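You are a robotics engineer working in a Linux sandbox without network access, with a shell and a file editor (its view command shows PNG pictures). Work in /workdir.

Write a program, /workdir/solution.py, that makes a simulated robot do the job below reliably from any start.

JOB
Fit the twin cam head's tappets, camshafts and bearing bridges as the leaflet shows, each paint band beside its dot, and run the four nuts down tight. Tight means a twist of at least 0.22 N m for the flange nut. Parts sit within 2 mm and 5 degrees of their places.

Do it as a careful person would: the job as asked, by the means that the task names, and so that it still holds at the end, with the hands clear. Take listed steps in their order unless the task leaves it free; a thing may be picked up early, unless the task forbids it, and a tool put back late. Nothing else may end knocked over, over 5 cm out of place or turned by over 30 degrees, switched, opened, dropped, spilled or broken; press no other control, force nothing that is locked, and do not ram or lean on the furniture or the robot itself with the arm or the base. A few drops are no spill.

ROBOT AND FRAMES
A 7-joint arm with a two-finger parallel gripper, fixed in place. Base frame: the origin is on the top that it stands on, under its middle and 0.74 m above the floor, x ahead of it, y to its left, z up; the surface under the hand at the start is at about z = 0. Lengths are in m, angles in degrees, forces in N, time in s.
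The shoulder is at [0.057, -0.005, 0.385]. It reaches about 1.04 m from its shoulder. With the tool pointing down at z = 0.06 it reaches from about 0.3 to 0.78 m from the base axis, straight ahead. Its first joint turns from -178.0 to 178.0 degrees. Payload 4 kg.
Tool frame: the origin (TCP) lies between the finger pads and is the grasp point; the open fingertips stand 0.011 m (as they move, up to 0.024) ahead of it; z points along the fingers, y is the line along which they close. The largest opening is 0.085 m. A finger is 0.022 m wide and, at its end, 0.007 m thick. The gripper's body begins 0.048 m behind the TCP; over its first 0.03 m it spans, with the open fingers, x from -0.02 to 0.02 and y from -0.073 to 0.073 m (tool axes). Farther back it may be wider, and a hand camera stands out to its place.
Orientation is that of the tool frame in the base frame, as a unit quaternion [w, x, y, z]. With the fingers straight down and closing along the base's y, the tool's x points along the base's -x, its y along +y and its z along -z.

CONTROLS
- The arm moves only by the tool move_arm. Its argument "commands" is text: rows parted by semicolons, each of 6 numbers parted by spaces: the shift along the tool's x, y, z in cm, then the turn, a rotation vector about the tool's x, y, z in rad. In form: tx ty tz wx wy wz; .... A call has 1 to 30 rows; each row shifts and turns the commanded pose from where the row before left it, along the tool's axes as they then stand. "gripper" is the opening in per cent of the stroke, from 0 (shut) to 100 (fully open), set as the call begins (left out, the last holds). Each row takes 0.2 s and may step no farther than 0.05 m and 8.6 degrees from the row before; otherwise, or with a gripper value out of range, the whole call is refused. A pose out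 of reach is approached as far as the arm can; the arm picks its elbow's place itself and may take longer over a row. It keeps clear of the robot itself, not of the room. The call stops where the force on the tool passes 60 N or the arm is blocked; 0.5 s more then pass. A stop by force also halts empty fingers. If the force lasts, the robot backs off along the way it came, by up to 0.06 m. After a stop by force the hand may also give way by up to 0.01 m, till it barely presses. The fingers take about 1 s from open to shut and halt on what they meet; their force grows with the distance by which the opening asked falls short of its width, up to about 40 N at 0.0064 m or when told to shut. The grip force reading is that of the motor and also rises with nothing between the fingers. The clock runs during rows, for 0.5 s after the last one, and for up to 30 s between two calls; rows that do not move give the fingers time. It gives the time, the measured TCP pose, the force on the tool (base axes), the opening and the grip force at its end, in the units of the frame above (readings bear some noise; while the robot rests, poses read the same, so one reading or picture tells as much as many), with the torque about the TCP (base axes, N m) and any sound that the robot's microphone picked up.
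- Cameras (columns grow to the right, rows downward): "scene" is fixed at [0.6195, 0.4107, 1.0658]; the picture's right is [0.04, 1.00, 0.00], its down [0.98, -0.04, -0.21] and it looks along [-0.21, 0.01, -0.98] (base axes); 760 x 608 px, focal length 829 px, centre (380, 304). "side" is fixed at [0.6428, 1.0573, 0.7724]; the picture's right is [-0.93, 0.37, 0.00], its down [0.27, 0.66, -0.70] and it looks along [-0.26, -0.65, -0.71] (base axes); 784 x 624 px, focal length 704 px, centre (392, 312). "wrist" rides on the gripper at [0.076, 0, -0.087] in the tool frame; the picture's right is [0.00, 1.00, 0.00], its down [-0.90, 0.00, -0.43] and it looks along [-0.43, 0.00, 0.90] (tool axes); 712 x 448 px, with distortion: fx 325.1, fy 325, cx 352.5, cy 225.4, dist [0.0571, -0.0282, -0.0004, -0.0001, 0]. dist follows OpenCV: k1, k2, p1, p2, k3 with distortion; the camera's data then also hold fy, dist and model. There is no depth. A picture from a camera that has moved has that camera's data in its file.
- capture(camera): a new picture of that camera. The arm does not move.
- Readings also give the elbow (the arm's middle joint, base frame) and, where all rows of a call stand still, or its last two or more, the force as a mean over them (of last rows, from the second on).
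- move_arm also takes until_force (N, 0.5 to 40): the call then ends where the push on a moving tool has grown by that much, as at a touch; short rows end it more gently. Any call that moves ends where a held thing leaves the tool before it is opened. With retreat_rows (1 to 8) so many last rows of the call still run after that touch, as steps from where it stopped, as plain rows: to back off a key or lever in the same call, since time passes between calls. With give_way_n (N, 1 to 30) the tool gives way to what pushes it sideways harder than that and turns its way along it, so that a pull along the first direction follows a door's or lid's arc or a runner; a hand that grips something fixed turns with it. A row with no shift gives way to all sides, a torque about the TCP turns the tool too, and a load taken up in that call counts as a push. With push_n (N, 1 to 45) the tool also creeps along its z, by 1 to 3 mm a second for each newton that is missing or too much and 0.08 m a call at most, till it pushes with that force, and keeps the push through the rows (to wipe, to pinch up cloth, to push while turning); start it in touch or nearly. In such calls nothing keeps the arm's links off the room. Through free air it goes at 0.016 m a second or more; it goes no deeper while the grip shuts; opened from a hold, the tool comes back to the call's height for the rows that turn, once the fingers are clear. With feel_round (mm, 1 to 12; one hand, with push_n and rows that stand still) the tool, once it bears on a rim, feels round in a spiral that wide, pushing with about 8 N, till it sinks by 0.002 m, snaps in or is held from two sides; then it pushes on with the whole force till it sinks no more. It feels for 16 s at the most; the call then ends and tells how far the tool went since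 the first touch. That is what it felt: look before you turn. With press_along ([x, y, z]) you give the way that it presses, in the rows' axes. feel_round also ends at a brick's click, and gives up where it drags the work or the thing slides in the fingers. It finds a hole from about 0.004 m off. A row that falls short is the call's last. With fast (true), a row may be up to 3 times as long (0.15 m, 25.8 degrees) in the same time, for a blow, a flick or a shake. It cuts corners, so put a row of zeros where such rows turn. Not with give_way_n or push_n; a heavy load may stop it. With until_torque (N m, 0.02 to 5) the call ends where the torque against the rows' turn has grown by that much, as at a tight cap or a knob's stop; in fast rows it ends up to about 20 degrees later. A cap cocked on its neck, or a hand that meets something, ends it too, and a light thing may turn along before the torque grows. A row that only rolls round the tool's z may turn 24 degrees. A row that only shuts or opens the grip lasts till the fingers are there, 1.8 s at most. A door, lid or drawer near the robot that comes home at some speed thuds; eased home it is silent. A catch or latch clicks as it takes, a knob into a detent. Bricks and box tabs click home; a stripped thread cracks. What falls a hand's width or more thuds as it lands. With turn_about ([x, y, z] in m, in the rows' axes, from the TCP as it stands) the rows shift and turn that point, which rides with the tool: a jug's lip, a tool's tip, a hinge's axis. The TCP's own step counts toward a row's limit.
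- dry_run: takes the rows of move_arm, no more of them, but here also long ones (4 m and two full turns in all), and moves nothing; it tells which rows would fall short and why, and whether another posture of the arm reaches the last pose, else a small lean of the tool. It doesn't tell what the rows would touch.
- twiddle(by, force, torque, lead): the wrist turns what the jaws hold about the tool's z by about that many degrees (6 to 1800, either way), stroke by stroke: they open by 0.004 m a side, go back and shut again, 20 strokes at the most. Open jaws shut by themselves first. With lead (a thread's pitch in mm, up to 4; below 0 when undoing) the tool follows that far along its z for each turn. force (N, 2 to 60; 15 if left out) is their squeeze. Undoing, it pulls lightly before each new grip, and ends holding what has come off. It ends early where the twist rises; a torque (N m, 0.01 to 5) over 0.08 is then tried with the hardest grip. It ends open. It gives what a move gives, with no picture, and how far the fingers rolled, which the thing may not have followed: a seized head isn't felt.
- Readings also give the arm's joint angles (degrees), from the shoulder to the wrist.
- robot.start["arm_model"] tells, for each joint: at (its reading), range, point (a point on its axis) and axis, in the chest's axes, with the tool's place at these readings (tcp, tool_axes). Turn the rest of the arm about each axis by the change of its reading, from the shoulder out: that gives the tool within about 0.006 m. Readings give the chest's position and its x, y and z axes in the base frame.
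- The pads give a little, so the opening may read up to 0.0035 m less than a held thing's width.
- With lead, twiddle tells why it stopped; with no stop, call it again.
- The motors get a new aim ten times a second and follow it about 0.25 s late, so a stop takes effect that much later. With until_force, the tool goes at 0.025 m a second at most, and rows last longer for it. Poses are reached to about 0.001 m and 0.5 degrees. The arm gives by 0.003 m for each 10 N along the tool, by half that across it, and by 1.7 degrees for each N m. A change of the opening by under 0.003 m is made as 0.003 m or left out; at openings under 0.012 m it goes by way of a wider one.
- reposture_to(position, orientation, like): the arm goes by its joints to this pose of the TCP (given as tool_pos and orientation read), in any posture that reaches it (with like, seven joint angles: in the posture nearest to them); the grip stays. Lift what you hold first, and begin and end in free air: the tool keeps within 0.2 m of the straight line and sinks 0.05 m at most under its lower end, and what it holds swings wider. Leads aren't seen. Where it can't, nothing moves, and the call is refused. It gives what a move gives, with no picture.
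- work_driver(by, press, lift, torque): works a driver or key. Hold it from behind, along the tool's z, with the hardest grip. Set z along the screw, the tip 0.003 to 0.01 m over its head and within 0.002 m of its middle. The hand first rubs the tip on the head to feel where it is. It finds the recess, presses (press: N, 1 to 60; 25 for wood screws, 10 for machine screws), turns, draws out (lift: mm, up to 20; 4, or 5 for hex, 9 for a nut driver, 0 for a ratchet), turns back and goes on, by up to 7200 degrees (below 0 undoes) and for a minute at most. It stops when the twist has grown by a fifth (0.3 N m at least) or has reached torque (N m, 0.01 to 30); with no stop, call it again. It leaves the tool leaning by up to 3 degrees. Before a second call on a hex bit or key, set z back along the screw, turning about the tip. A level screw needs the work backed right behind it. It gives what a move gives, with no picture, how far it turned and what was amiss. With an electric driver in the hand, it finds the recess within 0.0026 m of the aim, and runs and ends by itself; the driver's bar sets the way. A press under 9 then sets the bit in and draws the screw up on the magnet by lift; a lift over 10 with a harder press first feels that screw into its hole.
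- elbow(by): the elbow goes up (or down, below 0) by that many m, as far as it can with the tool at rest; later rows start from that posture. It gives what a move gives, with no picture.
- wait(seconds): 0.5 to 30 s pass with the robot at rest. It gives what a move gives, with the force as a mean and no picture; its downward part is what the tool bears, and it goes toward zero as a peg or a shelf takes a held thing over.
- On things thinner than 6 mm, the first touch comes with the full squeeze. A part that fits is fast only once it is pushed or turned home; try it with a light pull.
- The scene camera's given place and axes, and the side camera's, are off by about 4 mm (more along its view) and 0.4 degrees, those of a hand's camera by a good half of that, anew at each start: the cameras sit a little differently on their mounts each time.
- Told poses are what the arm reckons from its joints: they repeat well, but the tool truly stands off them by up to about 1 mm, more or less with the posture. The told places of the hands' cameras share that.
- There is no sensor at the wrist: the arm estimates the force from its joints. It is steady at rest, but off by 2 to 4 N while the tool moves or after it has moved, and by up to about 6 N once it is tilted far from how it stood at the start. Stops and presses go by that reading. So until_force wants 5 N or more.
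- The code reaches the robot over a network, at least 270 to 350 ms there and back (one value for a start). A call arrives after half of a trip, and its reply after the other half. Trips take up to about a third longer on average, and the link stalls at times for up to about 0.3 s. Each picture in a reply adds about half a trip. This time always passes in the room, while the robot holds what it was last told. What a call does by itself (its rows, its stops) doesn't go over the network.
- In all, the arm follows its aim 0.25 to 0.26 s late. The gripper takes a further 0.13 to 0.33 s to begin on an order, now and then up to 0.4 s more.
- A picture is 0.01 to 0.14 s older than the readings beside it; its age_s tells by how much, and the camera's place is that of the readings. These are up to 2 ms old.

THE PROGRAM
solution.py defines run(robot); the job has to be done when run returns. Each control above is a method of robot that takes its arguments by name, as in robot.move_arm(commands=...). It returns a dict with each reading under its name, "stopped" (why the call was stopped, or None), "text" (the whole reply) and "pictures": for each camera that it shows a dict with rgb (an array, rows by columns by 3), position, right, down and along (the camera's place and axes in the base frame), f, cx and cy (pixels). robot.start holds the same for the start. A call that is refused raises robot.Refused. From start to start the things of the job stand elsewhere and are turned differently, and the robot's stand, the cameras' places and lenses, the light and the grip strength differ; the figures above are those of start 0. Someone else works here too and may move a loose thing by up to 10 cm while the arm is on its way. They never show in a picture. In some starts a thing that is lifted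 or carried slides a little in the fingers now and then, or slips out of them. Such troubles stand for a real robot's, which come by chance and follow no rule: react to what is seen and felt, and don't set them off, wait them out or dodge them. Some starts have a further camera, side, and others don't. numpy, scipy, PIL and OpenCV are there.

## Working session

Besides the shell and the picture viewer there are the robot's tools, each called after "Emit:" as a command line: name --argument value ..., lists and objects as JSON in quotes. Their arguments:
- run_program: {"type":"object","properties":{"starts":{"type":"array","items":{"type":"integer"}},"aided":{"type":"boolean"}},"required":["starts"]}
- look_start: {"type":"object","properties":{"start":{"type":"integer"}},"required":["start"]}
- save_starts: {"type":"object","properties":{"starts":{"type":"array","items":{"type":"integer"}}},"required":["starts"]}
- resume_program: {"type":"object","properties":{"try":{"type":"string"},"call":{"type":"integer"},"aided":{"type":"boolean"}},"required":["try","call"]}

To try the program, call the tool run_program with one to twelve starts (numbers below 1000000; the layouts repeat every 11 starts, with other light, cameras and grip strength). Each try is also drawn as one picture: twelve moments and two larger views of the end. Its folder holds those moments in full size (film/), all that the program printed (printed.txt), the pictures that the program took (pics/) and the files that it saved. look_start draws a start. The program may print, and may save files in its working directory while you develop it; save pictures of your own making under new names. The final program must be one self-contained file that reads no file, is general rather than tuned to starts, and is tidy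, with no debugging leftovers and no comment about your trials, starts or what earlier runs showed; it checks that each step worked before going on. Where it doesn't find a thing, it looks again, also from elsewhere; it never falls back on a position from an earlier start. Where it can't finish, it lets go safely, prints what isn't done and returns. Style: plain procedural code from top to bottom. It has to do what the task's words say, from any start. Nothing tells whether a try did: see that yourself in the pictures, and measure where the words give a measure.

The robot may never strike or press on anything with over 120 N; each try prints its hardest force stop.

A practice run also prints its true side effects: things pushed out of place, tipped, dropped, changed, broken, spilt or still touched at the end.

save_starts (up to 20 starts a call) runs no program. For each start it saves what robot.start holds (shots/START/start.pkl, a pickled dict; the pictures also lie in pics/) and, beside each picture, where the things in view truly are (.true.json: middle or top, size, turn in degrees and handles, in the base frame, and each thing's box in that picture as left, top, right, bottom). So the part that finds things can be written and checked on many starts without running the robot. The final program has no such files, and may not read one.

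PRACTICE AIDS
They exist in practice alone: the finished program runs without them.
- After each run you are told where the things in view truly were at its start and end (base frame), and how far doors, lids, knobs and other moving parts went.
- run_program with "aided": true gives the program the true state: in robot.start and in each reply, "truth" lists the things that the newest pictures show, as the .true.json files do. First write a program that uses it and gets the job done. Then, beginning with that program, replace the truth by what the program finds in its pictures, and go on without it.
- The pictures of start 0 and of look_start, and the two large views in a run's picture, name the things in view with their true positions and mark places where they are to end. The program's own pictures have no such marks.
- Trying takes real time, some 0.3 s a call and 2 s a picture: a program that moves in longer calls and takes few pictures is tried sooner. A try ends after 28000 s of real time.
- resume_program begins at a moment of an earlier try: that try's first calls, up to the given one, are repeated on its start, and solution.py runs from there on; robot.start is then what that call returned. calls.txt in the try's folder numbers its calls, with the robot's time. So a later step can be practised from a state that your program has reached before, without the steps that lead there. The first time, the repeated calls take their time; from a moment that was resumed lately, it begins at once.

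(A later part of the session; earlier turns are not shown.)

View /workdir/runs/035_start56/film.png

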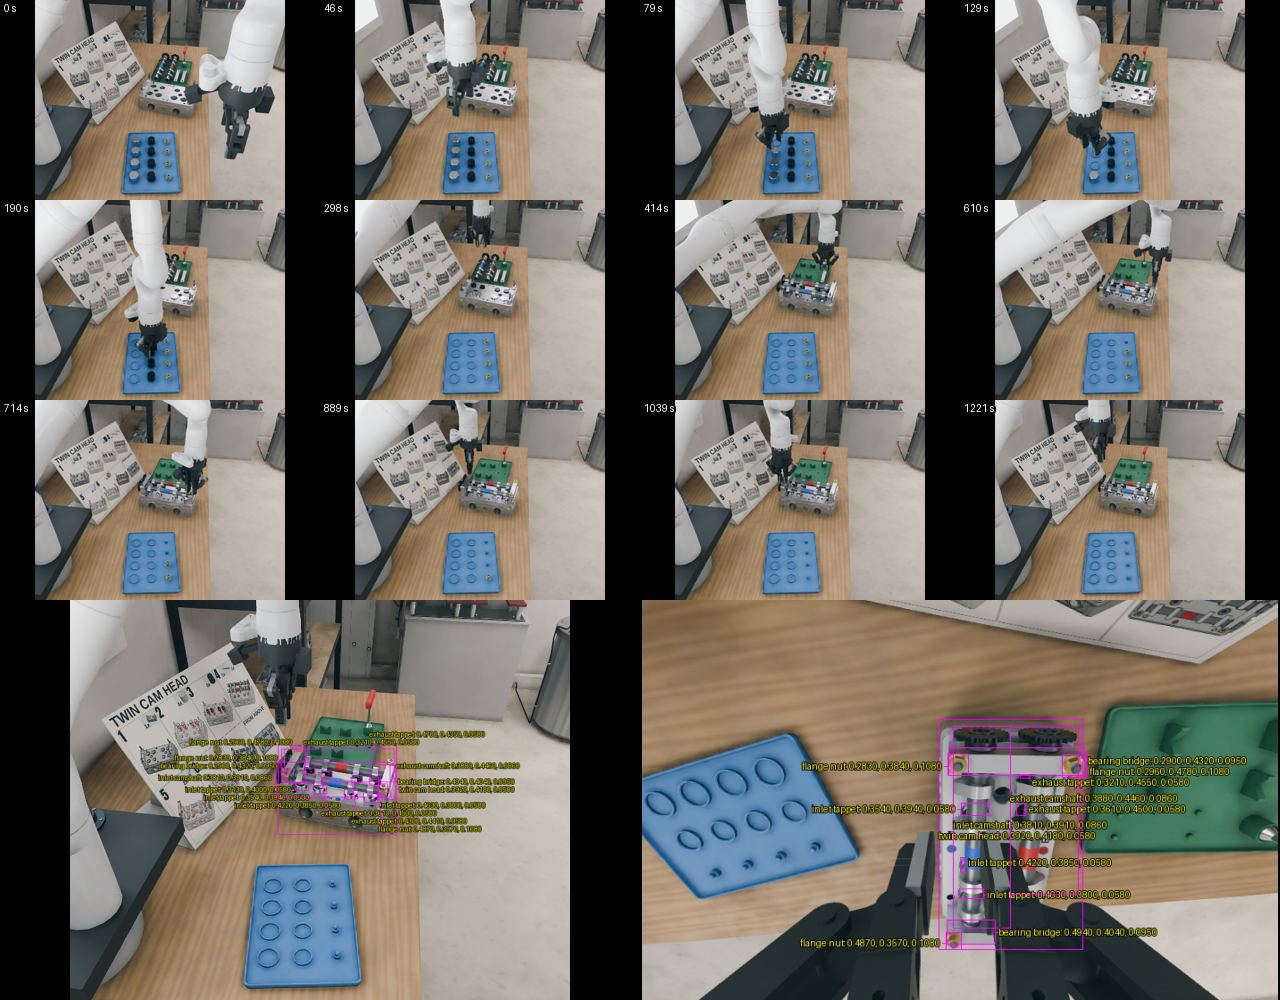

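```bash
cd /workdir && sed -n 1100,1600p solution.py
```

```text
    return [spin(yaw) @ turned([0, pitch, 0]) @ turned([roll, 0, 0]) for yaw in np.arange(0, 180, 4) * DEG
            for pitch in vec(-28, -14, 0, 14, 28) * DEG for roll in rolls * DEG]


def pulled_in(kind, pose, cams):
    """The pose at which the part's outline lies on the edges near it."""
    shape = PARTS[kind].shape
    tips = 0.2 * (shape != 'bridge' or abs(pose[1][2, 0]) < 0.99)
    free = freedom(0.005, 0.005, 0.005, 0.2 * (shape != 'camshaft'), tips, tips * (shape != 'tappet'))
    spans = (0.002, 0.0015, 0.0012) if shape == 'nut' else (0.004, 0.003, 0.002, 0.002, 0.0015, 0.0012)
    return fit(kind, pose, cams, free, spans, whole=shape != 'camshaft').pose


def lying_at(kind, spot, cams, turns, reach=0.012):
    """The likeliest pose of a part whose middle is near the spot, with one of these turns or nearly."""
    whole = PARTS[kind].shape != 'camshaft'
    poses = [(spot - middle_of(kind, (0 * UP, axes)), axes) for axes in turns]
    shifts = grid_of((max(reach, 0.03 * (kind == 'bridge' and len(turns) > 1)), reach, 0.009), (0.002, 0.002, 0.003))
    rough = ranked(kind, poses, cams, lambda pose: shifts @ spin(heading(pose[1][:, 0])).T, whole)
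    shifts = grid_of((0.0015, 0.0015, 0.002), (0.0005, 0.0005, 0.001))
    poses = [guess.pose for guess in ranked(kind, [guess.pose for guess in rough[:30]], cams, shifts, whole)[:8]]
    return ranked(kind, poses + [pulled_in(kind, pose, cams) for pose in poses], cams, np.zeros((1, 3)), whole)[0]


def novelty(cam, flat, places):
    """From 0.2 to 1, how much a plan view differs from the one taken from the same pose before."""
    if cam.before is None:
        return 1.0
    old = colours(cam.before, places)
    change = norm(cv2.GaussianBlur(flat - old, None, 1.0)) / (norm(flat) + norm(old) + 60)
    return np.clip(minimum_filter(np.nan_to_num(change, nan=0.06), 3) / 0.09 - 0.2, 0.2, 1)


def patches_of(kind, cams, centre, half):
    """Scored places round centre, at its height, at which the pictures show a new patch of the part's colour."""
    size = 2.0 if kind == 'nut' else 3.0
    views = [(cam, *plan_view(cam, centre, half, 0.002)) for cam in cams]
    likes = np.array([(likeness(kind, flat) + 1) / 2 * novelty(cam, flat, places) for cam, flat, places in views])
    like = np.nansum(likes, 0) / (np.isfinite(likes).sum(0) + 0.3)
    score = cv2.GaussianBlur(like, None, size) - 0.7 * cv2.GaussianBlur(like, None, 4 * size)
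    return [(score[index], views[0][2][index]) for index in peaks(score, 0.05, 6, 60)]


def hollowness(kind, pose, cams):
    """How much the tappet's lower end, rather than its top, looks like a cup's mouth: dark within a lighter rim."""
    total, radius = 0.0, PARTS[kind].width / 2
    radii = np.r_[np.linspace(0.003, radius - 0.0035, 5), radius - 0.0015]
    for cam in cams:
        eye = compose(inverse(pose), eye_of(cam))[0]
        for z, sign in ((0.0, -1), (-PARTS[kind].height, 1)):
            facing = -sign * unit(eye - z * UP)[2]
            shades = colours(cam, pose[0] + np.array([around(z * UP, r, 24) for r in radii]) @ pose[1].T).mean(2) + 5
            if facing > 0.25 and np.isfinite(shades).mean(1).min() > 0.6:
                darkness = 0.64 - np.nanpercentile(shades[:-1], 10) / np.nanmedian(shades[-1])
                total += sign * facing * np.clip(darkness, -0.3, 0.3)
    return total


def right_way_round(kind, pose, cams):
    """Settle what an outline leaves open: which end of a tappet is its top, and how a camshaft is turned."""
    shape = PARTS[kind].shape
    if shape == 'tappet' and hollowness(kind, pose, cams) < 0:
        return compose(pose, (-PARTS[kind].height * UP, turned([np.pi, 0, 0])))
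    if shape == 'camshaft':
        pose = pulled_in(kind, pose, cams)
        ends = [end for end in (sprocket_first(pose, cam) for cam in cams) if end]
        way = sum(end[1][:, 0] for end in ends) if ends else 0 * UP
        if norm(way) < 0.5:
            return None
        level = spin(heading(way)) @ turned([0, -np.arcsin(unit(way)[2]), 0])
        rolls = [rolled((pose[0], level), roll) for roll in np.arange(0, 360, 4) * DEG]
        pose = ranked(kind, rolls, cams, grid_of((0.001, 0.001, 0.001), (0.001, 0.001, 0.001)), True)[0].pose
        free = freedom(0.002, 0.002, 0.002, 0.2, 0.02, 0.02)
        return fit(kind, pose, cams, free, (0.003, 0.002, 0.0015, 0.0012), whole=True).pose
    return pose


# ---------------------------------------------------------------- finding things

def viewpoint(target, distance, roll, sight=15 * DEG):
    """A pose in reach from which the hand camera sees the target at this angle to the fingers."""
    for lean in sorted(np.arange(-24, 60, 4) * DEG, key=abs):
        axes = attitude(heading(target - SHOULDER) + roll, lean * vec(np.cos(roll), -np.sin(roll)))
        pose = target - axes @ (CAMERA + distance * vec(-np.sin(sight), 0, np.cos(sight))), axes
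        if in_reach(pose) and in_reach(aloft(pose)):
            break
    return drawn_in(pose)


def look_at(target, distance, roll=None):
    if roll is None:
        roll = np.clip(wrist_roll(), -140 * DEG, 140 * DEG)
    travel(aloft(viewpoint(target, distance, roll)))
    return snapshot()


def head_spots():
    """Where to look for the head, and from how far: high enough to clear the easel where it is a guess."""
    if world.head:
        yield world.head[0], 0.28
    seen = head_in(snapshot('scene'), vec(0.3, 0.2, 0), 0.65)
    if seen:
        yield seen[0], 0.28
    travel(at_height(arm.aim, 0.37))
    for angle in (40, 0, 80, -40):
        yield 0.45 * spin(angle * DEG)[:, 0], 0.42


def find_head():
    """Look for the head where it was, then where the fixed camera has it, then everywhere."""
    for spot, distance in head_spots():
        for roll in (None, 0.0):
            cam = look_at(vec(*spot[:2], FACE), distance, roll)
            seen = head_in(cam, spot, 0.8 * distance)
            if seen:
                world.head = seen
                return True
    return False


def track_head(cam):
    """Update the head's pose from a picture. Tells whether it showed about where it was."""
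    for free, spans in ((freedom(x=0.0004, y=0.0004, yaw=0.1 * DEG), (0.002, 0.0015, 0.0012)),
                        (FLAT, (0.005, 0.003, 0.002, 0.0012))):
        seen = fit('head', world.head, [cam], free, spans)
        if seen.count > 35 and seen.share > 0.6:
            world.head = seen.pose
            return True
    return False


def learn_camera():
    """Measure how the hand camera sits on its mount, and its colour cast, from three views of the head."""
    for _ in range(3):
        if not find_head():
            return False
        first = 1 if wrist_roll() > 0 else -1
        cams = [look_at(world.head[0] + FACE * UP, 0.21, first * roll * DEG) for roll in (120, 0, -120)]
        mount = world.mount
        world.head = calibrate(world.head, cams)
        checks = [fit('head', world.head, [cam]) for cam in cams]
        if all(check.share > 0.65 and norm(check.shift[:3]) < 0.001 for check in checks):
            metal = np.nanmean([mean_colour(cam, around(world.head[0] + FACE * UP, 0.012)) for cam in cams], 0)
            world.balance = (metal.mean() / metal).astype(np.float32)
            return True
        world.mount = mount
    return False


def find_trays():
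    """Note where the trays stand. One that the fixed camera misses is sought across the head from the other."""
    flat, places = plan_view(snapshot('scene'), vec(0.3, 0.15, TRAY_FLOOR), 0.8, 0.004)
    green, blue = (tray_in([flat], places, colour) for colour in ('green', 'blue'))
    middle = world.head[0]
    way = green[0][0] - middle if green else middle - blue[0][0] if blue else 0.3 * unit(np.cross(middle, UP))
    world.trays = {'green': middle + way, 'blue': blue[0][0] if blue else middle - way}
    across = unit(np.cross(world.trays['green'] - world.trays['blue'], UP))
    world.front = across * np.sign(across @ middle)


def tour_of(stops):
    """Views of each stop (a spot, a distance and the kinds sought), with the picture laid along the row both ways."""
    row = heading(world.trays['green'] - world.trays['blue'])
    return [(vec(*spot[:2], 0.02), distance, kinds, wrap(row - heading(spot - SHOULDER) + side * np.pi / 2))
            for side in (-1, 1) for spot, distance, kinds in stops[::side]]


def plan_tour():
    """The views that take in both trays and the table round the head."""
    green, blue = ((spot, 0.33, [kind for kind, part in PARTS.items() if part.tray == colour])
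                   for colour, spot in world.trays.items())
    world.tour = tour_of([green, (world.head[0], 0.44, []), blue])


def wanted(kind):
    return sum(other == kind for other, _ in world.todo)


def survey(tour):
    """Take and return the pictures of a tour, and note the driver and the upright parts that are still wanted."""
    cams, found, driver = [], [], []
    open_wide()
    for spot, distance, kinds, roll in tour:
        cams.append(look_at(spot, distance, np.clip(roll, -150 * DEG, 150 * DEG)))
        cam = without(cams[-1], head_boxes())
        for kind in filter(wanted, kinds):
            found += parts_in(cam, kind, vec(*spot[:2], PARTS[kind].rest), 0.2)
        driver = driver or driver_in(cam, spot, 0.22)
    world.loose, world.driver = [], driver or world.driver
    for thing in sorted(found, key=lambda thing: -thing.match):
        if all(norm(thing.pose[0] - other.pose[0]) > 0.014 for other in world.loose):
            world.loose.append(thing)
            world.homes.setdefault(thing.kind, thing.pose)
    return cams


def loose(kind):
    return [thing for thing in world.loose if thing.kind == kind]


def forget(thing):
    world.loose = [other for other in world.loose if other is not thing]


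def loose_boxes():
    return [part for thing in world.loose for part in part_boxes(thing.kind, thing.pose)] + world.driver


# ---------------------------------------------------------------- finding a part that has strayed

def map_table(cams):
    """Note the table's free room, the trays, and the easel, which slopes up on the robot's side of the row."""
    views = [plan_view(without(cam, head_boxes()), world.head[0], 0.6, CELL) for cam in cams + world.before]
    flats, places = [flat for flat, _ in views], views[0][1]
    now = flats[:len(cams)]
    behind = (places - world.trays['green']) @ world.front < -0.11
    easel = opened(behind & ~opened(bare_in(flats, places), 9), 15)
    slope = places + np.minimum(depth_in(easel, CELL) / 0.55, 0.26)[..., None] * UP
    world.easel = slope[::2, ::2][easel[::2, ::2]]
    world.pans = [pan for pan in (tray_in(now, places, colour) for colour in ('green', 'blue')) if pan]
    world.places, world.room = places, depth_in(bare_in(now, places), CELL)


def plausible(spot):
    """Whether a part may have come to lie here: not far from the row of trays, in reach, and not on the easel."""
    one, other = world.trays.values()
    along, across = (spot - (one + other) / 2) @ np.c_[unit(other - one), world.front]
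    easel = ((norm((world.easel - spot)[:, :2]) < 0.01) & (world.easel[:, 2] > 0.04)).any()
    return (abs(along) < norm(other - one) / 2 + 0.25 and abs(across) < 0.26 and (spot - SHOULDER) @ world.front > 0.1
            and 0.2 < norm((spot - SHOULDER)[:2]) < 0.84 and not easel)


def suspects(kind, cams, near):
    """Where the pictures seem to show a stray part of this kind, likeliest first."""
    shape, head = PARTS[kind].shape, world.head
    fitted = [part for other, place in world.fitted if other == kind for part in part_boxes(kind, compose(head, place))]
    cams = [without(cam, loose_boxes() + fitted) for cam in cams]
    beside = [without(cam, head_boxes()) for cam in cams]
    low, high = {'camshaft': ((0.02, 0.035, 0.05, 0.065), (0.08, 0.095, 0.11, 0.125)),
                 'tappet': ((0.012,), (0.074,))}.get(shape, ((0.012,), (0.07, 0.09, 0.11)))
    patches = [(score, spot, views) for views, heights, half in ((beside, low, 0.65), (cams, high, 0.15))
               for z in heights for score, spot in patches_of(kind, views, head[0] + z * UP, half)
               if plausible(spot) and (shape == 'camshaft' or (level_at(spot) > TRAY_RIM) == (z > FACE))]
    turns = [axes for axes in attitudes(kind) if shape in ('camshaft', 'tappet') or np.abs(axes[2]).max() > 0.98]
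    spots, guesses = [], []
    for score, spot, views in sorted(patches, key=lambda patch: 0.15 * norm((patch[1] - near)[:2]) - patch[0]):
        if len(spots) < 6 and all(norm(spot - other) > 0.03 for other in spots):
            views = [cam for cam in views if np.isfinite(mean_colour(cam, around(spot, 0.01))).all()]
            guess = lying_at(kind, spot, sorted(views, key=lambda cam: norm(eye_of(cam)[0] - spot))[:3], turns)
            spots.append(spot)
            guesses.append((guess.score + 2 * score, middle_of(kind, guess.pose)))
    return [spot for score, spot in sorted(guesses, key=lambda guess: -guess[0])[:3] if score > 0.9]


def close_views(kind, spot):
    """Pictures of a spot from four sides, each from as near as there is room for."""
    boxes, cams = loose_boxes() + head_boxes(), []
    points = np.vstack([surface_points(boxes), world.easel])
    ring = around(spot + 0.004 * UP, 0.005, 6)
    distances = (0.16, 0.19, 0.22, 0.26) if PARTS[kind].shape in ('tappet', 'nut') else (0.25, 0.3)
    open_wide()
    for roll in vec(135, 45, -45, -135) * (DEG if wrist_roll() > 0 else -DEG):
        for tool in (viewpoint(spot, distance, roll, sight * DEG) for sight in (32, 15) for distance in distances):
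            seen = not hidden(compose(tool, arm.camera)[0], spot[None] + 0.004 * UP, boxes)[0]
            if seen and clearance(tool, STROKE, points) > 0.015 and reachable(tool):
                if not travel(aloft(tool)) or move(tool, until_force=12):
                    if arm.reply['stopped']:
                        return cams
                    break
                cam = snapshot()
                cams.append(without(cam, [part for part in boxes if hidden(eye_of(cam)[0], ring, [part]).any()]))
                break
    return cams


def stances_of(kind):
    """The attitudes in which a part can rest, each with the number of quarter turns that it then still needs."""
    shape = PARTS[kind].shape
    if shape == 'camshaft':
        return [(abs(roll) / 60, turned([roll * DEG, 0, 0])) for roll in range(-180, 180, 10)]
    side = 100 if shape == 'nut' else 90
    turns = [(0, (0, 0, 0)), (1, (0, side, 0)), (1, (0, -side, 0)), (2, (0, 180, 0))]
    turns += [(2, (90, 0, 0)), (2, (-90, 0, 0))] * (shape == 'bridge')
    return [(rank, turned(vec(*turn) * DEG)) for rank, turn in turns]


def at_rest(kind, pose):
    """The pose set flat on what is under the part, if it nearly is; of a round part that leans, with y level."""
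    shape, middle, axes = PARTS[kind].shape, middle_of(kind, pose), pose[1]
    if shape in ('tappet', 'nut') and abs(axes[2, 2]) < np.cos(15 * DEG):
        axes = spin(heading(axes[:, 2])) @ turned([0, tilt_of(axes), 0])
    for _, stance in stances_of(kind) * (shape != 'camshaft'):
        off = np.cross(axes @ stance[2], UP)
        if axes[2] @ stance[2] > np.cos((6 if shape == 'bridge' else 15) * DEG):
            flat = turned(unit(off) * np.arcsin(norm(off))) @ axes
            flat = middle - middle_of(kind, (0 * UP, flat)), flat
            over = lowest_of(kind, flat) - level_at(middle)
            if abs(over) < 0.003:
                return raised(flat, -over)
    return pose[0], axes


def inspect(kind, spot, expected=None):
    """Look at a stray part from close by and note how it lies. Tells whether there is one."""
    shape, cams = PARTS[kind].shape, close_views(kind, spot)
    if len(cams) < 2:
        return False
    best = expected and lying_at(kind, spot, cams, [expected[1]])
    if not (best and shape in ('bridge', 'camshaft') and best.edges > 0.5):
        other = lying_at(kind, spot, cams, attitudes(kind))
        best = best if best and best.score > other.score - 0.04 else other
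        if best.edges < {'tappet': 0.5, 'nut': 0.36}.get(shape, 0.46) or best.hue < 0:
            return False
    pose = right_way_round(kind, best.pose, cams)
    fitted = [compose(world.head, place)[0] for other, place in world.fitted if other == kind]
    if pose is None or any(norm(point - best.pose[0]) < 0.008 for point in fitted):
        return False
    world.loose.append(SimpleNamespace(kind=kind, pose=at_rest(kind, pose), stray=True))
    return True


def turns_up(kind, cams, known, near):
    """Inspect what a survey shows of this kind besides the known parts. Tells whether the search is over."""
    fresh = [thing for thing in loose(kind) if all(norm(thing.pose[0] - old.pose[0]) > 0.004 for old in known)]
    for thing in fresh:
        forget(thing)
    found = [inspect(kind, middle_of(kind, thing.pose)) for thing in fresh if plausible(thing.pose[0])]
    if any(found) or len(loose(kind)) >= wanted(kind):
        return True
    return any(inspect(kind, spot) for spot in suspects(kind, cams, near))


def find_part(kind, near):
    """Search for a further part of this kind: from the usual views, which show what has changed, then from others."""
    if not find_head():
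        return
    known, usual = loose(kind), survey(world.tour)
    for cam, before in zip(usual, world.before):
        cam.before = before
    map_table(usual)
    if not turns_up(kind, usual, known, near):
        find_trays()
        spots = [near] + [(2 * spot + world.head[0]) / 3 for spot in world.trays.values()]
        turns_up(kind, survey(tour_of([(spot, 0.3, PARTS) for spot in spots])), known, near)


# ---------------------------------------------------------------- planning

def opening(kind):
    return PARTS[kind].width + PARTS[kind].play


def grips_of(thing, place):
    """Poses of the tool in the part's frame, each with the poses in which it can then be put, and with a price.

    The hand leans sideways only on a camshaft. One that has rolled is turned back as far as the hand can lean.
    """
    part, roll = PARTS[thing.kind], np.arctan2(*thing.pose[1][2, 1:])
    shaft = part.shape == 'camshaft'
    leans = {(lean - roll, lean, np.clip(wrap(lean - roll), -most, most)) for lean in np.arange(-36, 37, 3) * DEG
             for most in (vec(36, 18) * DEG)[:1 + thing.stray]}
    variants = product(leans, (0, np.pi), (0, 0.007)) if shaft else [((0, 0, 0), 0, 0)]
    for pitch, ((turn, first, last), side, less) in product(np.arange(-24, 25, 3) * DEG, variants):
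        lean, left = max(abs(first), abs(last)), wrap(last - turn)
        corner = (0.004 if part.shape == 'nut' else 0.011) * abs(np.sin(pitch)) + 0.017 * np.sin(lean)
        depth, axes = (part.bite - less - corner) / np.cos(lean), attitude(side, (pitch, 0))
        tips = vec(0.008 * shaft, 0, -depth)
        grip = compose(rolled(ORIGIN, turn), (tips - tip_length(part.width) * axes[:, 2], axes))
        puts = turns_of(raised(rolled(place, left), max(0.014 * abs(np.sin(left)) - 0.008, 0)),
                        {'bridge': 2, 'camshaft': 1}.get(part.shape, 24))
        if depth > 0.003:
            yield grip, puts, 14 * np.hypot(pitch, lean) + 600 * less + 40 * abs(left)


def turns_of(pose, count):
    return [spun(pose, k * 2 * np.pi / count) for k in range(count)]


def workable(tool):
    """Whether the pose is in reach with the wrist on the work's side of the shoulder, away from the wall."""
    return (in_reach(tool) and in_reach(aloft(tool)) and abs(roll_of(tool)) < 160 * DEG
            and wrist_of(tool) @ world.front > 0.1)


def room_at(tool, gap, points):
    return min(clearance(raised(tool, up), gap, points) for up in (0, 0.012, 0.025))


def reachable(tool):
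    """Whether the arm can go down to this pose. One that is close to a refused pose is not asked for again."""
    if any(alike(tool, other, 0.006, 5 * DEG) for other in world.refused):
        return False
    if feasible(aloft(tool), backed(tool, 0.048), raised(tool, -0.005)):
        return True
    world.refused.append(tool)
    return False


def balks_at(tool):
    """How often the hand has come to grief in about this pose."""
    return sum(alike(tool, other, 0.012, 25 * DEG) for other in world.balked)


def clutter_round(thing, rims=True):
    """Points on all that the hand must keep clear of; round a stray part also the easel and the trays' rims."""
    edges = [box(at_height(pan, 0), *ranges, (TRAY_FLOOR, TRAY_RIM)) for pan, (x, y, _) in world.pans
             for s in (-1, 1) for ranges in (((-x, x), (s * y, s * y)), ((s * x, s * x), (-y, y)))]
    points = surface_points(loose_boxes() + head_boxes() + edges * (rims and thing.stray))
    return np.vstack([points, world.easel]) if thing.stray else points


def plan_for(thing, place):
    """The cheapest way to take a camshaft or an upright part and set it at the place on the head, or None."""
    kind, width = thing.kind, PARTS[thing.kind].width
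    if PARTS[kind].shape != 'camshaft' and tilt_of(thing.pose[1]) > 3 * DEG:
        return None
    clutter, deck = clutter_round(thing), surface_points(deck_boxes(world.head))
    fingers, floor = corners_of(finger_boxes(ORIGIN, width)), level_at(thing.pose[0]) + 0.001
    symmetry = {'tappet': 24, 'nut': 6, 'bridge': 2, 'camshaft': 1}[PARTS[kind].shape]
    options, now = [], wrist_roll()
    for grip, places, price in grips_of(thing, place):
        takes = [(pose, compose(pose, grip)) for pose in turns_of(thing.pose, symmetry)]
        takes = [(pose, tool, roll_of(tool), price + 15 * balks_at(tool)) for pose, tool in takes
                 if workable(tool) and tool[0][2] + min(fingers @ tool[1][2]) > floor]
        puts = [(pose, raised(compose(world.head, compose(pose, grip)), PARTS[kind].short)) for pose in places if takes]
        for put, tool in puts:
            if workable(tool):
                view = max(put[0][:2] @ (tool[1][:, 0] @ world.head[1])[:2], 0.0)
                roll = roll_of(tool)
                options += [(cost + 25 * view + 0.5 * (abs(first - now) + abs(roll - first)),
                             grip, take, take_tool, put, tool) for take, take_tool, first, cost in takes]
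    rooms = {}
    for least in (0.004, 0.002, 0.0005):
        for _, grip, take, take_tool, put, put_tool in sorted(options, key=lambda option: option[0]):
            ends = take_tool, put_tool
            for tool, gap, points in zip(ends, (opening(kind), width + RELEASE), (clutter, deck)):
                if id(tool) not in rooms:
                    rooms[id(tool)] = room_at(tool, gap, points)
            if all(rooms[id(tool)] > least for tool in ends) and all(map(reachable, ends)):
                return SimpleNamespace(grip=grip, take=take, put=put)
    return None


def clasps_of(thing):
    """Where the jaws may close on a part: its pose, a frame in it whose y they close along, a width and a price.

    As a last resort a part that leans is taken across a level direction, though it then shifts in the jaws.
    """
    part, across = PARTS[thing.kind], turned([90 * DEG, 0, 0])
    middle = middle_of(thing.kind, ORIGIN)
    if part.shape == 'camshaft':
        return [(thing.pose, rolled((vec(0.008, 0, 0), EYE), roll * DEG), part.width, 0) for roll in range(0, 180, 10)]
    if part.shape == 'bridge':
        squared = rolled(compose(thing.pose, (middle, EYE)), -wrap(np.arctan2(*thing.pose[1][2, 1:]), np.pi / 2))
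        clasps = [(pose, (middle + vec(x, 0, 0), axes), width, price + 450 * abs(x))
                  for pose, price in ((thing.pose, 0), (compose(squared, (-middle, EYE)), 40))
                  for x in (0, -0.046, 0.046) for axes, width in ((EYE, part.width), (across, part.height))]
    else:
        point, width = (-0.0074 * UP, FLANGE) if part.shape == 'nut' else (middle, part.width)
        clasps = [(pose, (point, EYE), width, 0) for pose in turns_of(thing.pose, 12)[:6]]
        clasps.append((thing.pose, (middle, across), part.height, 0))
        for _, axes in turns_of((middle, thing.pose[1].T), 24)[:12]:
            span = (hull_of(thing.kind, ORIGIN) - middle) @ axes[:, 1]
            point = middle + axes @ vec(0, (span.max() + span.min()) / 2, 0.002)
            clasps.append((thing.pose, (point, axes), np.ptp(span), 40))
    return [clasp for clasp in clasps if abs(clasp[0][1][2] @ clasp[1][1][:, 1]) < 0.35]


def may_lean(ups):
    """Whether the hand may be held with each of these upward directions in its own frame."""
    x, y, z = np.moveaxis(ups, -1, 0)
    return (z < -np.cos(52 * DEG)) & (x > -np.sin(42 * DEG)) & (np.abs(y) < np.sin(42 * DEG))


def turning_grips(thing):
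    """Ways to take a part as it lies and let it go in another attitude, or so near to one that it tips into it."""
    kind, shape = thing.kind, PARTS[thing.kind].shape
    tipping = {'tappet': {0: 20, 1: 20}, 'nut': {0: 40, 1: 10}}.get(shape, {})
    ends = [(rank, miss * DEG, stance @ turned([0, miss * DEG, 0])) for rank, stance in stances_of(kind)
            for miss in range(-40, 41, 10) if abs(miss) <= tipping.get(rank, 0)]
    prices, ups, soles = map(np.array, zip(*[(25 * rank + 10 * abs(miss), axes[2], lowest_of(kind, (0 * UP, axes)))
                                             for rank, miss, axes in ends]))
    under = level_at(middle_of(kind, thing.pose)) if shape in ('tappet', 'nut') else 0.0
    floor = max(lowest_of(kind, thing.pose), under) + 0.0012
    for pose, clasp, width, extra in clasps_of(thing):
        hand = corners_of(hand_boxes(ORIGIN, width))
        for side, pitch in product((0, np.pi), np.arange(-180, 180, 10) * DEG):
            axes = clasp[1] @ attitude(side, (pitch, 0))
            leans = tilt_of(-pose[1] @ axes) + np.arccos(np.clip(-ups @ axes[:, 2], -1, 1))
            for along, depth in PAD_SPOTS if may_lean(pose[1][2] @ axes) else []:
                grip = clasp[0] - axes @ vec(along, 0, tip_length(width) - depth), axes
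                tool, corners = compose(pose, grip), grip[0] + hand @ axes.T
                drops = np.maximum(soles + 0.001 - (corners @ ups.T).min(0), 0)
                grip_price = extra + 200 * abs(along) + 0.02 / depth + 15 * balks_at(tool)
                costs = prices + grip_price + 3 * leans + 1000 * drops
                fits = may_lean(ups @ axes) & (drops < (0.007 if tipping else 0.0005))
                if pose[0][2] + min(corners @ pose[1][2]) > floor:
                    for k in sorted(np.flatnonzero(fits), key=costs.__getitem__)[:3]:
                        rank, miss, stance = ends[k]
                        yield SimpleNamespace(price=costs[k], pose=pose, grip=grip, tool=tool, width=width, rank=rank,
                                              miss=miss, stance=((drops[k] - soles[k]) * UP, stance))
```

```bash
cd /workdir && sed -n 1600,2050p solution.py
```

```text
                                              miss=miss, stance=((drops[k] - soles[k]) * UP, stance))


def free_spots(near):
    """Places on the bare table, those first that leave the hand most room to lean either way."""
    places, room = world.places[::5, ::5].reshape(-1, 3), world.room[::5, ::5].ravel()
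    merit = (np.minimum(room, 0.06) + 0.3 * np.minimum(norm(places - world.head[0]), 0.22)
             - 0.3 * np.abs(norm(places - SHOULDER * [1, 1, 0]) - 0.45) - 0.06 * norm(places - near))
    return [places[k] for k in np.argsort(-merit) if room[k] > 0.028][:24]


def on_bare_table(points):
    columns, rows = ((points - world.places[0, 0])[:, :2] / CELL).round().astype(int).T
    return (np.take(world.room, rows * len(world.room) + columns, mode='clip') > 0.012).all()


def can_go_on(kind, pose, points):
    """Whether the hand could lean over a part that rests like this as its next quarter turn needs."""
    x, _, z = pose[1].T
    side = x if abs(z[2]) > 0.7 or kind == 'bridge' and abs(x[2]) < 0.7 else z
    tools = [attitude(heading(way * side), (-way * 45 * DEG, 0)) for way in (-1, 1)]
    tools = [(middle_of(kind, pose) - 0.018 * axes[:, 2], axes) for axes in tools]
    return any(workable(tool) and room_at(tool, opening(kind), points) > 0.006 and reachable(tool) for tool in tools)


def rests_for(kind, option, points):
    """Where there is room to set down a part gripped and turned as the option says: a camshaft on its cradles."""
    shaft = PARTS[kind].shape == 'camshaft'
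    if shaft:
        rests = [(world.homes[kind][0], world.homes[kind][1] @ option.stance[1])] if kind in world.homes else []
    else:
        stance = option.stance[0] - middle_of(kind, (0 * UP, option.stance[1])) * [1, 1, 0], option.stance[1]
        rests = [compose(frame, stance) for spot in free_spots(option.pose[0]) for frame in turns_of((spot, EYE), 12)]
    for rest in rests:
        tool = compose(rest, option.grip)
        if workable(tool) and room_at(tool, option.width + RELEASE, points) > (0.002 if shaft else 0.008):
            if shaft or on_bare_table(hull_of(kind, rest)) and (not option.rank or can_go_on(kind, rest, points)):
                yield rest


def plan_aside(thing):
    """The cheapest way to set a part down nearer to upright, or where it can be turned so. None if there is none."""
    points, own = clutter_round(thing), surface_points(part_boxes(thing.kind, thing.pose))
    options = [option for option in turning_grips(thing) if workable(option.tool)]
    options.sort(key=lambda option: option.price)
    for least, play, obstacles in ((0.002, 0.012, points), (0.0005, 0.007, clutter_round(thing, rims=False))):
        obstacles = obstacles[norm(obstacles - thing.pose[0]) < 0.25]
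        roomy = (option for option in options if clearance(option.tool, option.width + play, own) > 0
                 and room_at(option.tool, option.width + play, obstacles) > least)
        for option in islice(roomy, 1000 if PARTS[thing.kind].shape == 'camshaft' else 60):
            for rest in rests_for(thing.kind, option, points):
                if not reachable(option.tool):
                    break
                if reachable(compose(rest, option.grip)):
                    return SimpleNamespace(**vars(option), rest=rest, gap=option.width + play)
    return None


# ---------------------------------------------------------------- picking and placing

def holding():
    return world.held is not None and arm.gap > world.width - 0.005


def grasp(kind, pose, tool, widths, spare=0.003):
    """Lower the open jaws over a part, to within spare, and shut them. Tells whether they hold something this wide."""
    gap = arm.gap
    if lower_to(tool) < spare:
        set_jaws(0)
        if widths[0] - 0.0025 < arm.gap < widths[1] + 0.0025:
            world.kind, world.width, world.held = kind, arm.gap, compose(inverse(arm.pose), pose)
            return True
        set_jaws(gap)
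    return False


def pick(thing, plan):
    """Take an upright thing as planned. Tells whether it is in the hand."""
    kind, pose, cams = thing.kind, plan.take, []
    free = freedom(x=0.005, y=0.005, z=0.0005, yaw=0.05 * (PARTS[kind].shape != 'tappet'))
    if not travel(aloft(compose(pose, plan.grip))):
        return False
    for height in (0.028 + PARTS[kind].bite, 0.0):
        cams.append(snapshot())
        seen = fit(kind, pose, cams, free, (0.006, 0.003, 0.002, 0.0012), spin(heading(pose[1][:, 0])))
        if convincing(seen, cams[-1]) and norm(seen.shift[:3]) < 0.008:
            pose = at_height(seen.pose, pose[0][2]) if abs(seen.shift[2]) < 0.002 else seen.pose
        elif not thing.stray:
            return False
        if height and move(backed(compose(pose, plan.grip), height)):
            return False
    depth = plan.grip[0] @ plan.grip[1][:, 2] + tip_length(PARTS[kind].width)
    return grasp(kind, pose, compose(pose, plan.grip), [PARTS[kind].width] * 2, max(0.003, depth - 0.007))


def let_go():
    set_jaws(world.width + RELEASE)
    world.held = None
    move(backed(arm.aim, 0.04))


def set_down(tool):
    """Carry what is held to this pose of the tool and let go where it touches. Tells whether it was carried there."""
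    if not travel(aloft(tool)) or not holding():
        return False
    hover_over(tool)
    lower_to(raised(tool, -0.004), 6)
    let_go()
    return True


def set_aside(thing):
    """Move a part that cannot be fitted as it lies. Returns the pose in which it was left, or None."""
    plan = plan_aside(thing)
    if not plan:
        world.balked.append(thing.pose)
        return None
    set_jaws(plan.gap)
    if travel(aloft(plan.tool)):
        hover_over(plan.tool)
        if grasp(thing.kind, plan.pose, plan.tool, (NUT_HEIGHT, plan.width)):
            if set_down(compose(plan.rest, inverse(world.held))):
                return compose(plan.rest, (0 * UP, turned([0, -plan.miss, 0])))
            if not holding():
                return None
            set_down(plan.tool)
    world.balked.append(plan.tool)
    return None


def measure_held(cam):
    """Update where the part sits in the fingers: a little to one side, or lower down if it has slid."""
    pose = compose(cam.tool, world.held)
    along, across = pose[1][:, 0], cam.tool[1][:, 1]
    frame = np.c_[along, across, np.cross(along, across)]
    slides = np.array([backed(cam.tool, -by)[0] for by in np.arange(0, 0.016, 0.0005)]) - cam.tool[0]
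    slid, least = ranked(world.kind, [pose], [cam], slides)[0].pose, 0.7
    for guess, free in ((pose, freedom(x=0.002, y=0.0003, z=0.0005, pitch=0.005)), (slid, freedom(y=0.0003, z=0.002))):
        seen = fit(world.kind, guess, [cam], free, (0.002, 0.0015, 0.0012), frame)
        if seen.count > 14 and seen.share > least and abs(seen.shift[0]) < 0.0013:
            world.held = compose(inverse(cam.tool), seen.pose)
            return
        least = min(least, max(seen.share + 0.2, 0.55))


def tool_for(put):
    return compose(compose(world.head, put), inverse(world.held))


def insert(plan):
    """Lower the held part into its place on the head. Tells whether it went far enough to be let go."""
    part = PARTS[world.kind]
    for _ in range(3):
        if not travel(aloft(tool_for(plan.put))) or not holding():
            return False
        cam = snapshot()
        measure_held(cam)
        if not track_head(cam):
            if find_head():
                continue
            return False
        if move(raised(tool_for(plan.put), part.entry + 0.016)) or not holding():
            return False
        if not track_head(snapshot()):
            continue
        goal = at_height(tool_for(plan.put), compose(plan.put, plan.grip)[0][2] + part.short)
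        lower_to(raised(tool_for(plan.put), part.entry + 0.005), 8)
        for push in (lambda: lower_to(goal, 8), lambda: lower_to(raised(goal, -0.003), 18),
                     lambda: measure_held(snapshot()), feel_in):
            if not holding():
                return False
            push()
            if arm.pose[0][2] < max(tool_for(plan.put)[0][2], goal[0][2]) + part.slack:
                return True
    return False


def height_over(kind, place):
    """How far a part stands above its place on the head, or None if it does not show there."""
    cam = snapshot()
    world.fitted.append((kind, place))
    track_head(cam)
    world.fitted.pop()
    free = freedom(x=0.0003, y=0.0003, z=0.005)
    seen = fit(kind, compose(world.head, place), [cam], free, (0.006, 0.003, 0.002, 0.0012))
    return seen.shift[2] if seen.count > 15 and seen.share > 0.55 else None


def press(kind, place):
    """Press on a part's place with the shut fingers. Returns how far above that place they meet something."""
    position, axes = compose(world.head, place)
    position = position + UP * (tip_length(0) + PARTS[kind].width / 2 * (PARTS[kind].shape == 'camshaft'))
    tool = min(turns_of((position, attitude(heading(axes[:, 0]))), 2), key=lambda tool: abs(roll_of(tool)))
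    set_jaws(0)
    if not travel(aloft(tool)):
        return None
    hover_over(tool)
    over = lower_to(raised(tool, -0.008), 16) - 0.008
    move(raised(arm.aim, 0.04))
    return over


def seated(kind, place):
    """Whether the part is seen at its place, or else felt or seen there once it has been pressed down."""
    for measure in (height_over, press, height_over):
        over = measure(kind, place)
        if over is not None and -0.003 < over < 0.0016:
            return True
    return False


# ---------------------------------------------------------------- the nuts

def find_nut(guess):
    """Where the nut stands on its stud and how its flats are turned, or None."""
    cam = snapshot()
    turns = [spun(guess, yaw * DEG) for yaw in range(0, 60, 6)]
    guess = ranked('nut', turns, [cam], grid_of((0.009, 0.009, 0), (0.0005, 0.0005, 1)))[0].pose
    seen = fit('nut', guess, [cam], freedom(x=0.002, y=0.002, yaw=0.2), (0.0015, 0.0012, 0.001))
    return seen.pose if seen.count > 20 and seen.share > 0.6 and looks_like('nut', seen.pose, cam) else None


def find_nut_again(place, height):
    """Find the head anew, which may have been dragged along, and look for the nut on its stud."""
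    if not find_head():
        return None
    tool = grip_on(at_height(compose(world.head, place), height))
    travel(aloft(tool))
    move(raised(tool, 0.012))
    return find_nut(at_height(compose(world.head, place), height))


def grip_on(nut):
    """The tool's pose on two flats of the nut, with the wrist wound back for a stroke."""
    yaw = yaw_and_lean(arm.aim[1])[0] + ROLL - wrist_roll()
    yaw -= (yaw - heading(nut[1][:, 0])) % (60 * DEG)
    return nut[0] + UP * (tip_length(PARTS['nut'].width) - PARTS['nut'].bite), attitude(yaw)


def on_flats():
    return abs(arm.gap - 0.0129) < 0.0009


def jaws_spread():
    """Whether the nut has resisted till its corners spread the jaws, which takes a twist of more than TIGHT."""
    return not on_flats() and arm.gap > PARTS['nut'].width


def stroke():
    """Turn the gripped nut as far as the wrist goes, and on by small steps once it resists."""
    if roll_by(-ROLL - wrist_roll(), -0.001, until_torque=TIGHT):
        for _ in range(10):
            if not on_flats() or wrist_roll() < -ROLL - 10 * DEG or roll_by(-4 * DEG, 0):
                break


def bear_down():
    """A short turn with the fingertips pressed on the flange, whose friction adds to the twist that the flats take."""
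    if not follow([arm.aim] * 6 + [spun(arm.aim, 3 * k * DEG) for k in range(1, 7)], push_n=25):
        follow([arm.aim] * 6, push_n=3)


def nudge_back(home):
    """The strokes drag the loose head along a little: bring the gripped nut back towards this place of the tool."""
    drift = (arm.pose[0] - home) * [1, 1, 0]
    if norm(drift) > 0.003 and on_flats():
        move((arm.aim[0] - unit(drift) * min(norm(drift), 0.008), arm.aim[1]), step=0.003)


def run_down(place):
    """Turn the nut down its stud, stroke by stroke, and tighten it. Tells whether it is tight; None if it is not there.

    A weak grip is spread by little more than the twist that is asked for, and so bears down for one more turn.
    """
    nut, deeper, snug, tight = compose(world.head, place), 0.0, False, False
    if not (world.berth and alike(world.berth, world.head, 0.02, 10 * DEG)):
        world.berth = world.head
    set_jaws(opening('nut'))
    travel(aloft(grip_on(nut)))
    for _ in range(22):
        roll_by(roll_of(grip_on(nut)) - wrist_roll(), 0.005)
        nut = find_nut(nut) or find_nut_again(place, nut[0][2])
        if nut is None:
            return None
        move(raised(grip_on(nut), -deeper))
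        set_jaws(0)
        if on_flats():
            before, start, home = wrist_roll(), arm.pose[0], arm.pose[0] + compose(world.berth, place)[0] - nut[0]
            enough = snug or arm.reply['gripper_force'] > FIRM_GRIP
            if snug:
                bear_down()
            else:
                stroke()
            snug = jaws_spread()
            tight = snug and enough
            nudge_back(home)
            angle = wrist_roll() - before
            nut = nut[0] + (arm.pose[0] - start) * [1, 1, 0], nut[1]
            nut = spun(at_height(nut, max(nut[0][2] + PITCH * angle / (2 * np.pi), NUT_TOP)), angle)
        if not snug and not on_flats():
            deeper += 0.0008 if arm.gap < PARTS['nut'].width else -0.0008
        set_jaws(opening('nut'))
        if tight:
            break
    move(raised(arm.aim, 0.035))
    return tight or snug


# ---------------------------------------------------------------- the job

def leaflet():
    """The leaflet's steps: each part and its place on the head."""
    sides = ('inlet', CAM_LINE), ('exhaust', -CAM_LINE)
    for side, y in sides:
        for x in BORES:
            yield side + ' tappet', (vec(x, y, TAPPET_TOP), EYE)
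    for side, y in sides:
        yield side + ' camshaft', (vec(0, y, SADDLE), EYE)
    for x in (-PEDESTAL, PEDESTAL):
        yield 'bridge', (vec(x, 0, BRIDGE_TOP), spin(90 * DEG))
    for x in (-PEDESTAL, PEDESTAL):
        for y in (-STUD_LINE, STUD_LINE):
            yield 'nut', (vec(x, y, STUD_TOP - LEAD_IN + NUT_HEIGHT), EYE)


def step_at(thing):
    """The step whose place the part is already in, though perhaps not all the way down, or None."""
    part = PARTS[thing.kind]
    period, tilt = vec(*{'bridge': (180, 8), 'camshaft': (360, 4.5)}.get(part.shape, (1, 8))) * DEG
    for step in world.todo:
        offset, axes = compose(inverse(compose(world.head, step[1])), thing.pose)
        if (step[0] == thing.kind and norm(offset[:2]) < 0.003 and abs(wrap(heading(axes[:, 0]), period)) < 5 * DEG
                and tilt_of(axes) < tilt and (-0.01 if part.shape == 'nut' else -0.004) < offset[2] < part.entry):
            return step
    return None


def next_part(kind):
    """The loose part of this kind that has given least trouble: a stray first, else the nearest to the head."""
    return min(loose(kind), key=lambda thing: (sum(norm(tool[0] - thing.pose[0]) < 0.035 for tool in world.balked) // 2,
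                                               not thing.stray, norm(thing.pose[0] - world.head[0])))


def secure(step, height):
    """See that a part is seated at its place, or run a nut down from this height, and tick the step off if so."""
    kind, place = step
    firm = run_down(at_height(place, height)) if kind == 'nut' else seated(kind, place) or None
    if firm is not None:
        world.fitted.append((kind, at_height(place, NUT_TOP) if kind == 'nut' else place))
        world.todo = [other for other in world.todo if other is not step]
        world.untightened += [step] * (not firm)


def deliver(thing, plan):
    """Fit the held part, or take it back if it will not go in. Returns its pose if it was left at its place.

    A camshaft that has once been out of hand may have rolled, and is not ticked off before it has been inspected.
    """
    tool, step = arm.pose, world.todo[0]
    inserted = insert(plan)
    if inserted:
        let_go()
    elif holding():
        world.balked.append(tool)
        set_down(tool)
    world.held, rest = None, compose(world.head, plan.put)
    if norm((arm.pose[0] - rest[0])[:2]) > 0.03:
        return None
    if PARTS[thing.kind].shape != 'camshaft' or inserted and not thing.stray:
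        secure(step, step[1][0][2])
    return rest


def fit_part(kind):
    """Fetch a part of this kind and fit it at the next place. Tells whether that worked."""
    count = wanted(kind)
    if not loose(kind):
        find_part(kind, world.trays[PARTS[kind].tray])
    for _ in range(14):
        if not loose(kind):
            break
        thing = next_part(kind)
        forget(thing)
        if step_at(thing):
            secure(step_at(thing), thing.pose[0][2])
        if wanted(kind) < count:
            return True
        if abs(arm.gap - opening(kind)) > 0.002:
            set_jaws(opening(kind))
        world.refused, near, rest = [], middle_of(kind, thing.pose), None
        plan = plan_for(thing, world.todo[0][1])
        if plan and pick(thing, plan):
            rest, near = deliver(thing, plan), arm.pose[0]
        elif plan:
            world.balked.append(compose(plan.take, plan.grip))
        elif world.places is not None:
            rest = set_aside(thing)
            near = middle_of(kind, rest) if rest else arm.pose[0] if world.held else near
        world.held = None
        if wanted(kind) < count:
            return True
        if not (rest and inspect(kind, middle_of(kind, rest), rest)):
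            find_part(kind, near * [1, 1, 0])
    return False


def do_job():
    if not learn_camera():
        return
    find_trays()
    plan_tour()
    shape = None
    while world.todo:
        kind = world.todo[0][0]
        if PARTS[kind].shape != shape:
            shape, world.before = PARTS[kind].shape, survey(world.tour)
        if not fit_part(kind):
            return


def begin(robot):
    """Take the first readings, and start with nothing known of the table."""
    arm.robot, arm.bias = robot, np.zeros(3)
    take_reading(robot.start)
    camera = told_pose(robot.start['pictures']['wrist'])
    arm.camera = CAMERA, arm.pose[1].T @ camera[1]
    arm.bias = arm.pose[0] - compose(camera, inverse(arm.camera))[0]
    take_reading(robot.start)
    reset_aim()
    world.todo, world.fitted, world.untightened = list(leaflet()), [], []
    world.mount, world.balance = ORIGIN, np.ones(3, np.float32)
    world.head, world.berth, world.front, world.trays, world.pans = None, None, None, {}, []
    world.loose, world.homes, world.driver, world.easel = [], {}, [], np.zeros((0, 3))
    world.tour, world.before, world.places, world.room = [], [], None, None
    world.balked, world.refused = [], []
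    world.kind, world.width, world.held = None, 0.0, None


def run(robot):
    begin(robot)
    try:
        do_job()
    except robot.Refused as refusal:
        print('The robot refused a call: %s' % refusal)
    if holding():
        lower_to(at_height(arm.aim, 0.02))
        let_go()
    move(at_height(arm.aim, 0.25))
    for kind, place in world.untightened + world.todo:
        print('Not done: the %s at x = %.0f mm, y = %.0f mm on the head.' % (kind, *1000 * place[0][:2]))
```

```bash
cd /workdir && ls runs/035_start54/pics | tail -6; python3 - <<'E'
from PIL import Image, ImageDraw
import glob
tiles=[]
for s in range(54,66):
    im=Image.open(f'runs/035_start{s}/film.png')
    print(s, im.size, Image.open(sorted(glob.glob(f'runs/035_start{s}/film/*.png'))[-1]).size)
W=Image.new('RGB',(4*420,3*264))
for k,s in enumerate(range(54,66)):
    f=sorted(glob.glob(f'runs/035_start{s}/pics/*wrist*.png'))[-1]
    im=Image.open(f).convert('RGB').resize((420,264),Image.LANCZOS)
    ImageDraw.Draw(im).text((4,4),str(s),fill=(255,255,0))
    W.paste(im,((k%4)*420,(k//4)*264))
W.save('w/end_wrist.png')
W=Image.new('RGB',(4*420,3*336))
for k,s in enumerate(range(54,66)):
    f=sorted(glob.glob(f'runs/035_start{s}/film/*.png'))[-1]
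    im=Image.open(f).convert('RGB').resize((420,336),Image.LANCZOS)
    ImageDraw.Draw(im).text((4,4),str(s),fill=(255,255,0))
    W.paste(im,((k%4)*420,(k//4)*336))
W.save('w/end_film.png')
E
```

```text
697_wrist.json
697_wrist.png
704_wrist.json
704_wrist.png
712_wrist.json
712_wrist.png
54 (1280, 1000) (640, 400)
55 (1280, 1000) (640, 400)
56 (1280, 1000) (640, 400)
57 (1280, 1000) (640, 400)
58 (1280, 1000) (640, 400)
59 (1280, 1000) (640, 400)
60 (1280, 1000) (640, 400)
61 (1280, 1000) (640, 400)
62 (1280, 1000) (640, 400)
63 (1280, 1000) (640, 400)
64 (1280, 1000) (640, 400)
65 (1280, 1000) (640, 400)
```

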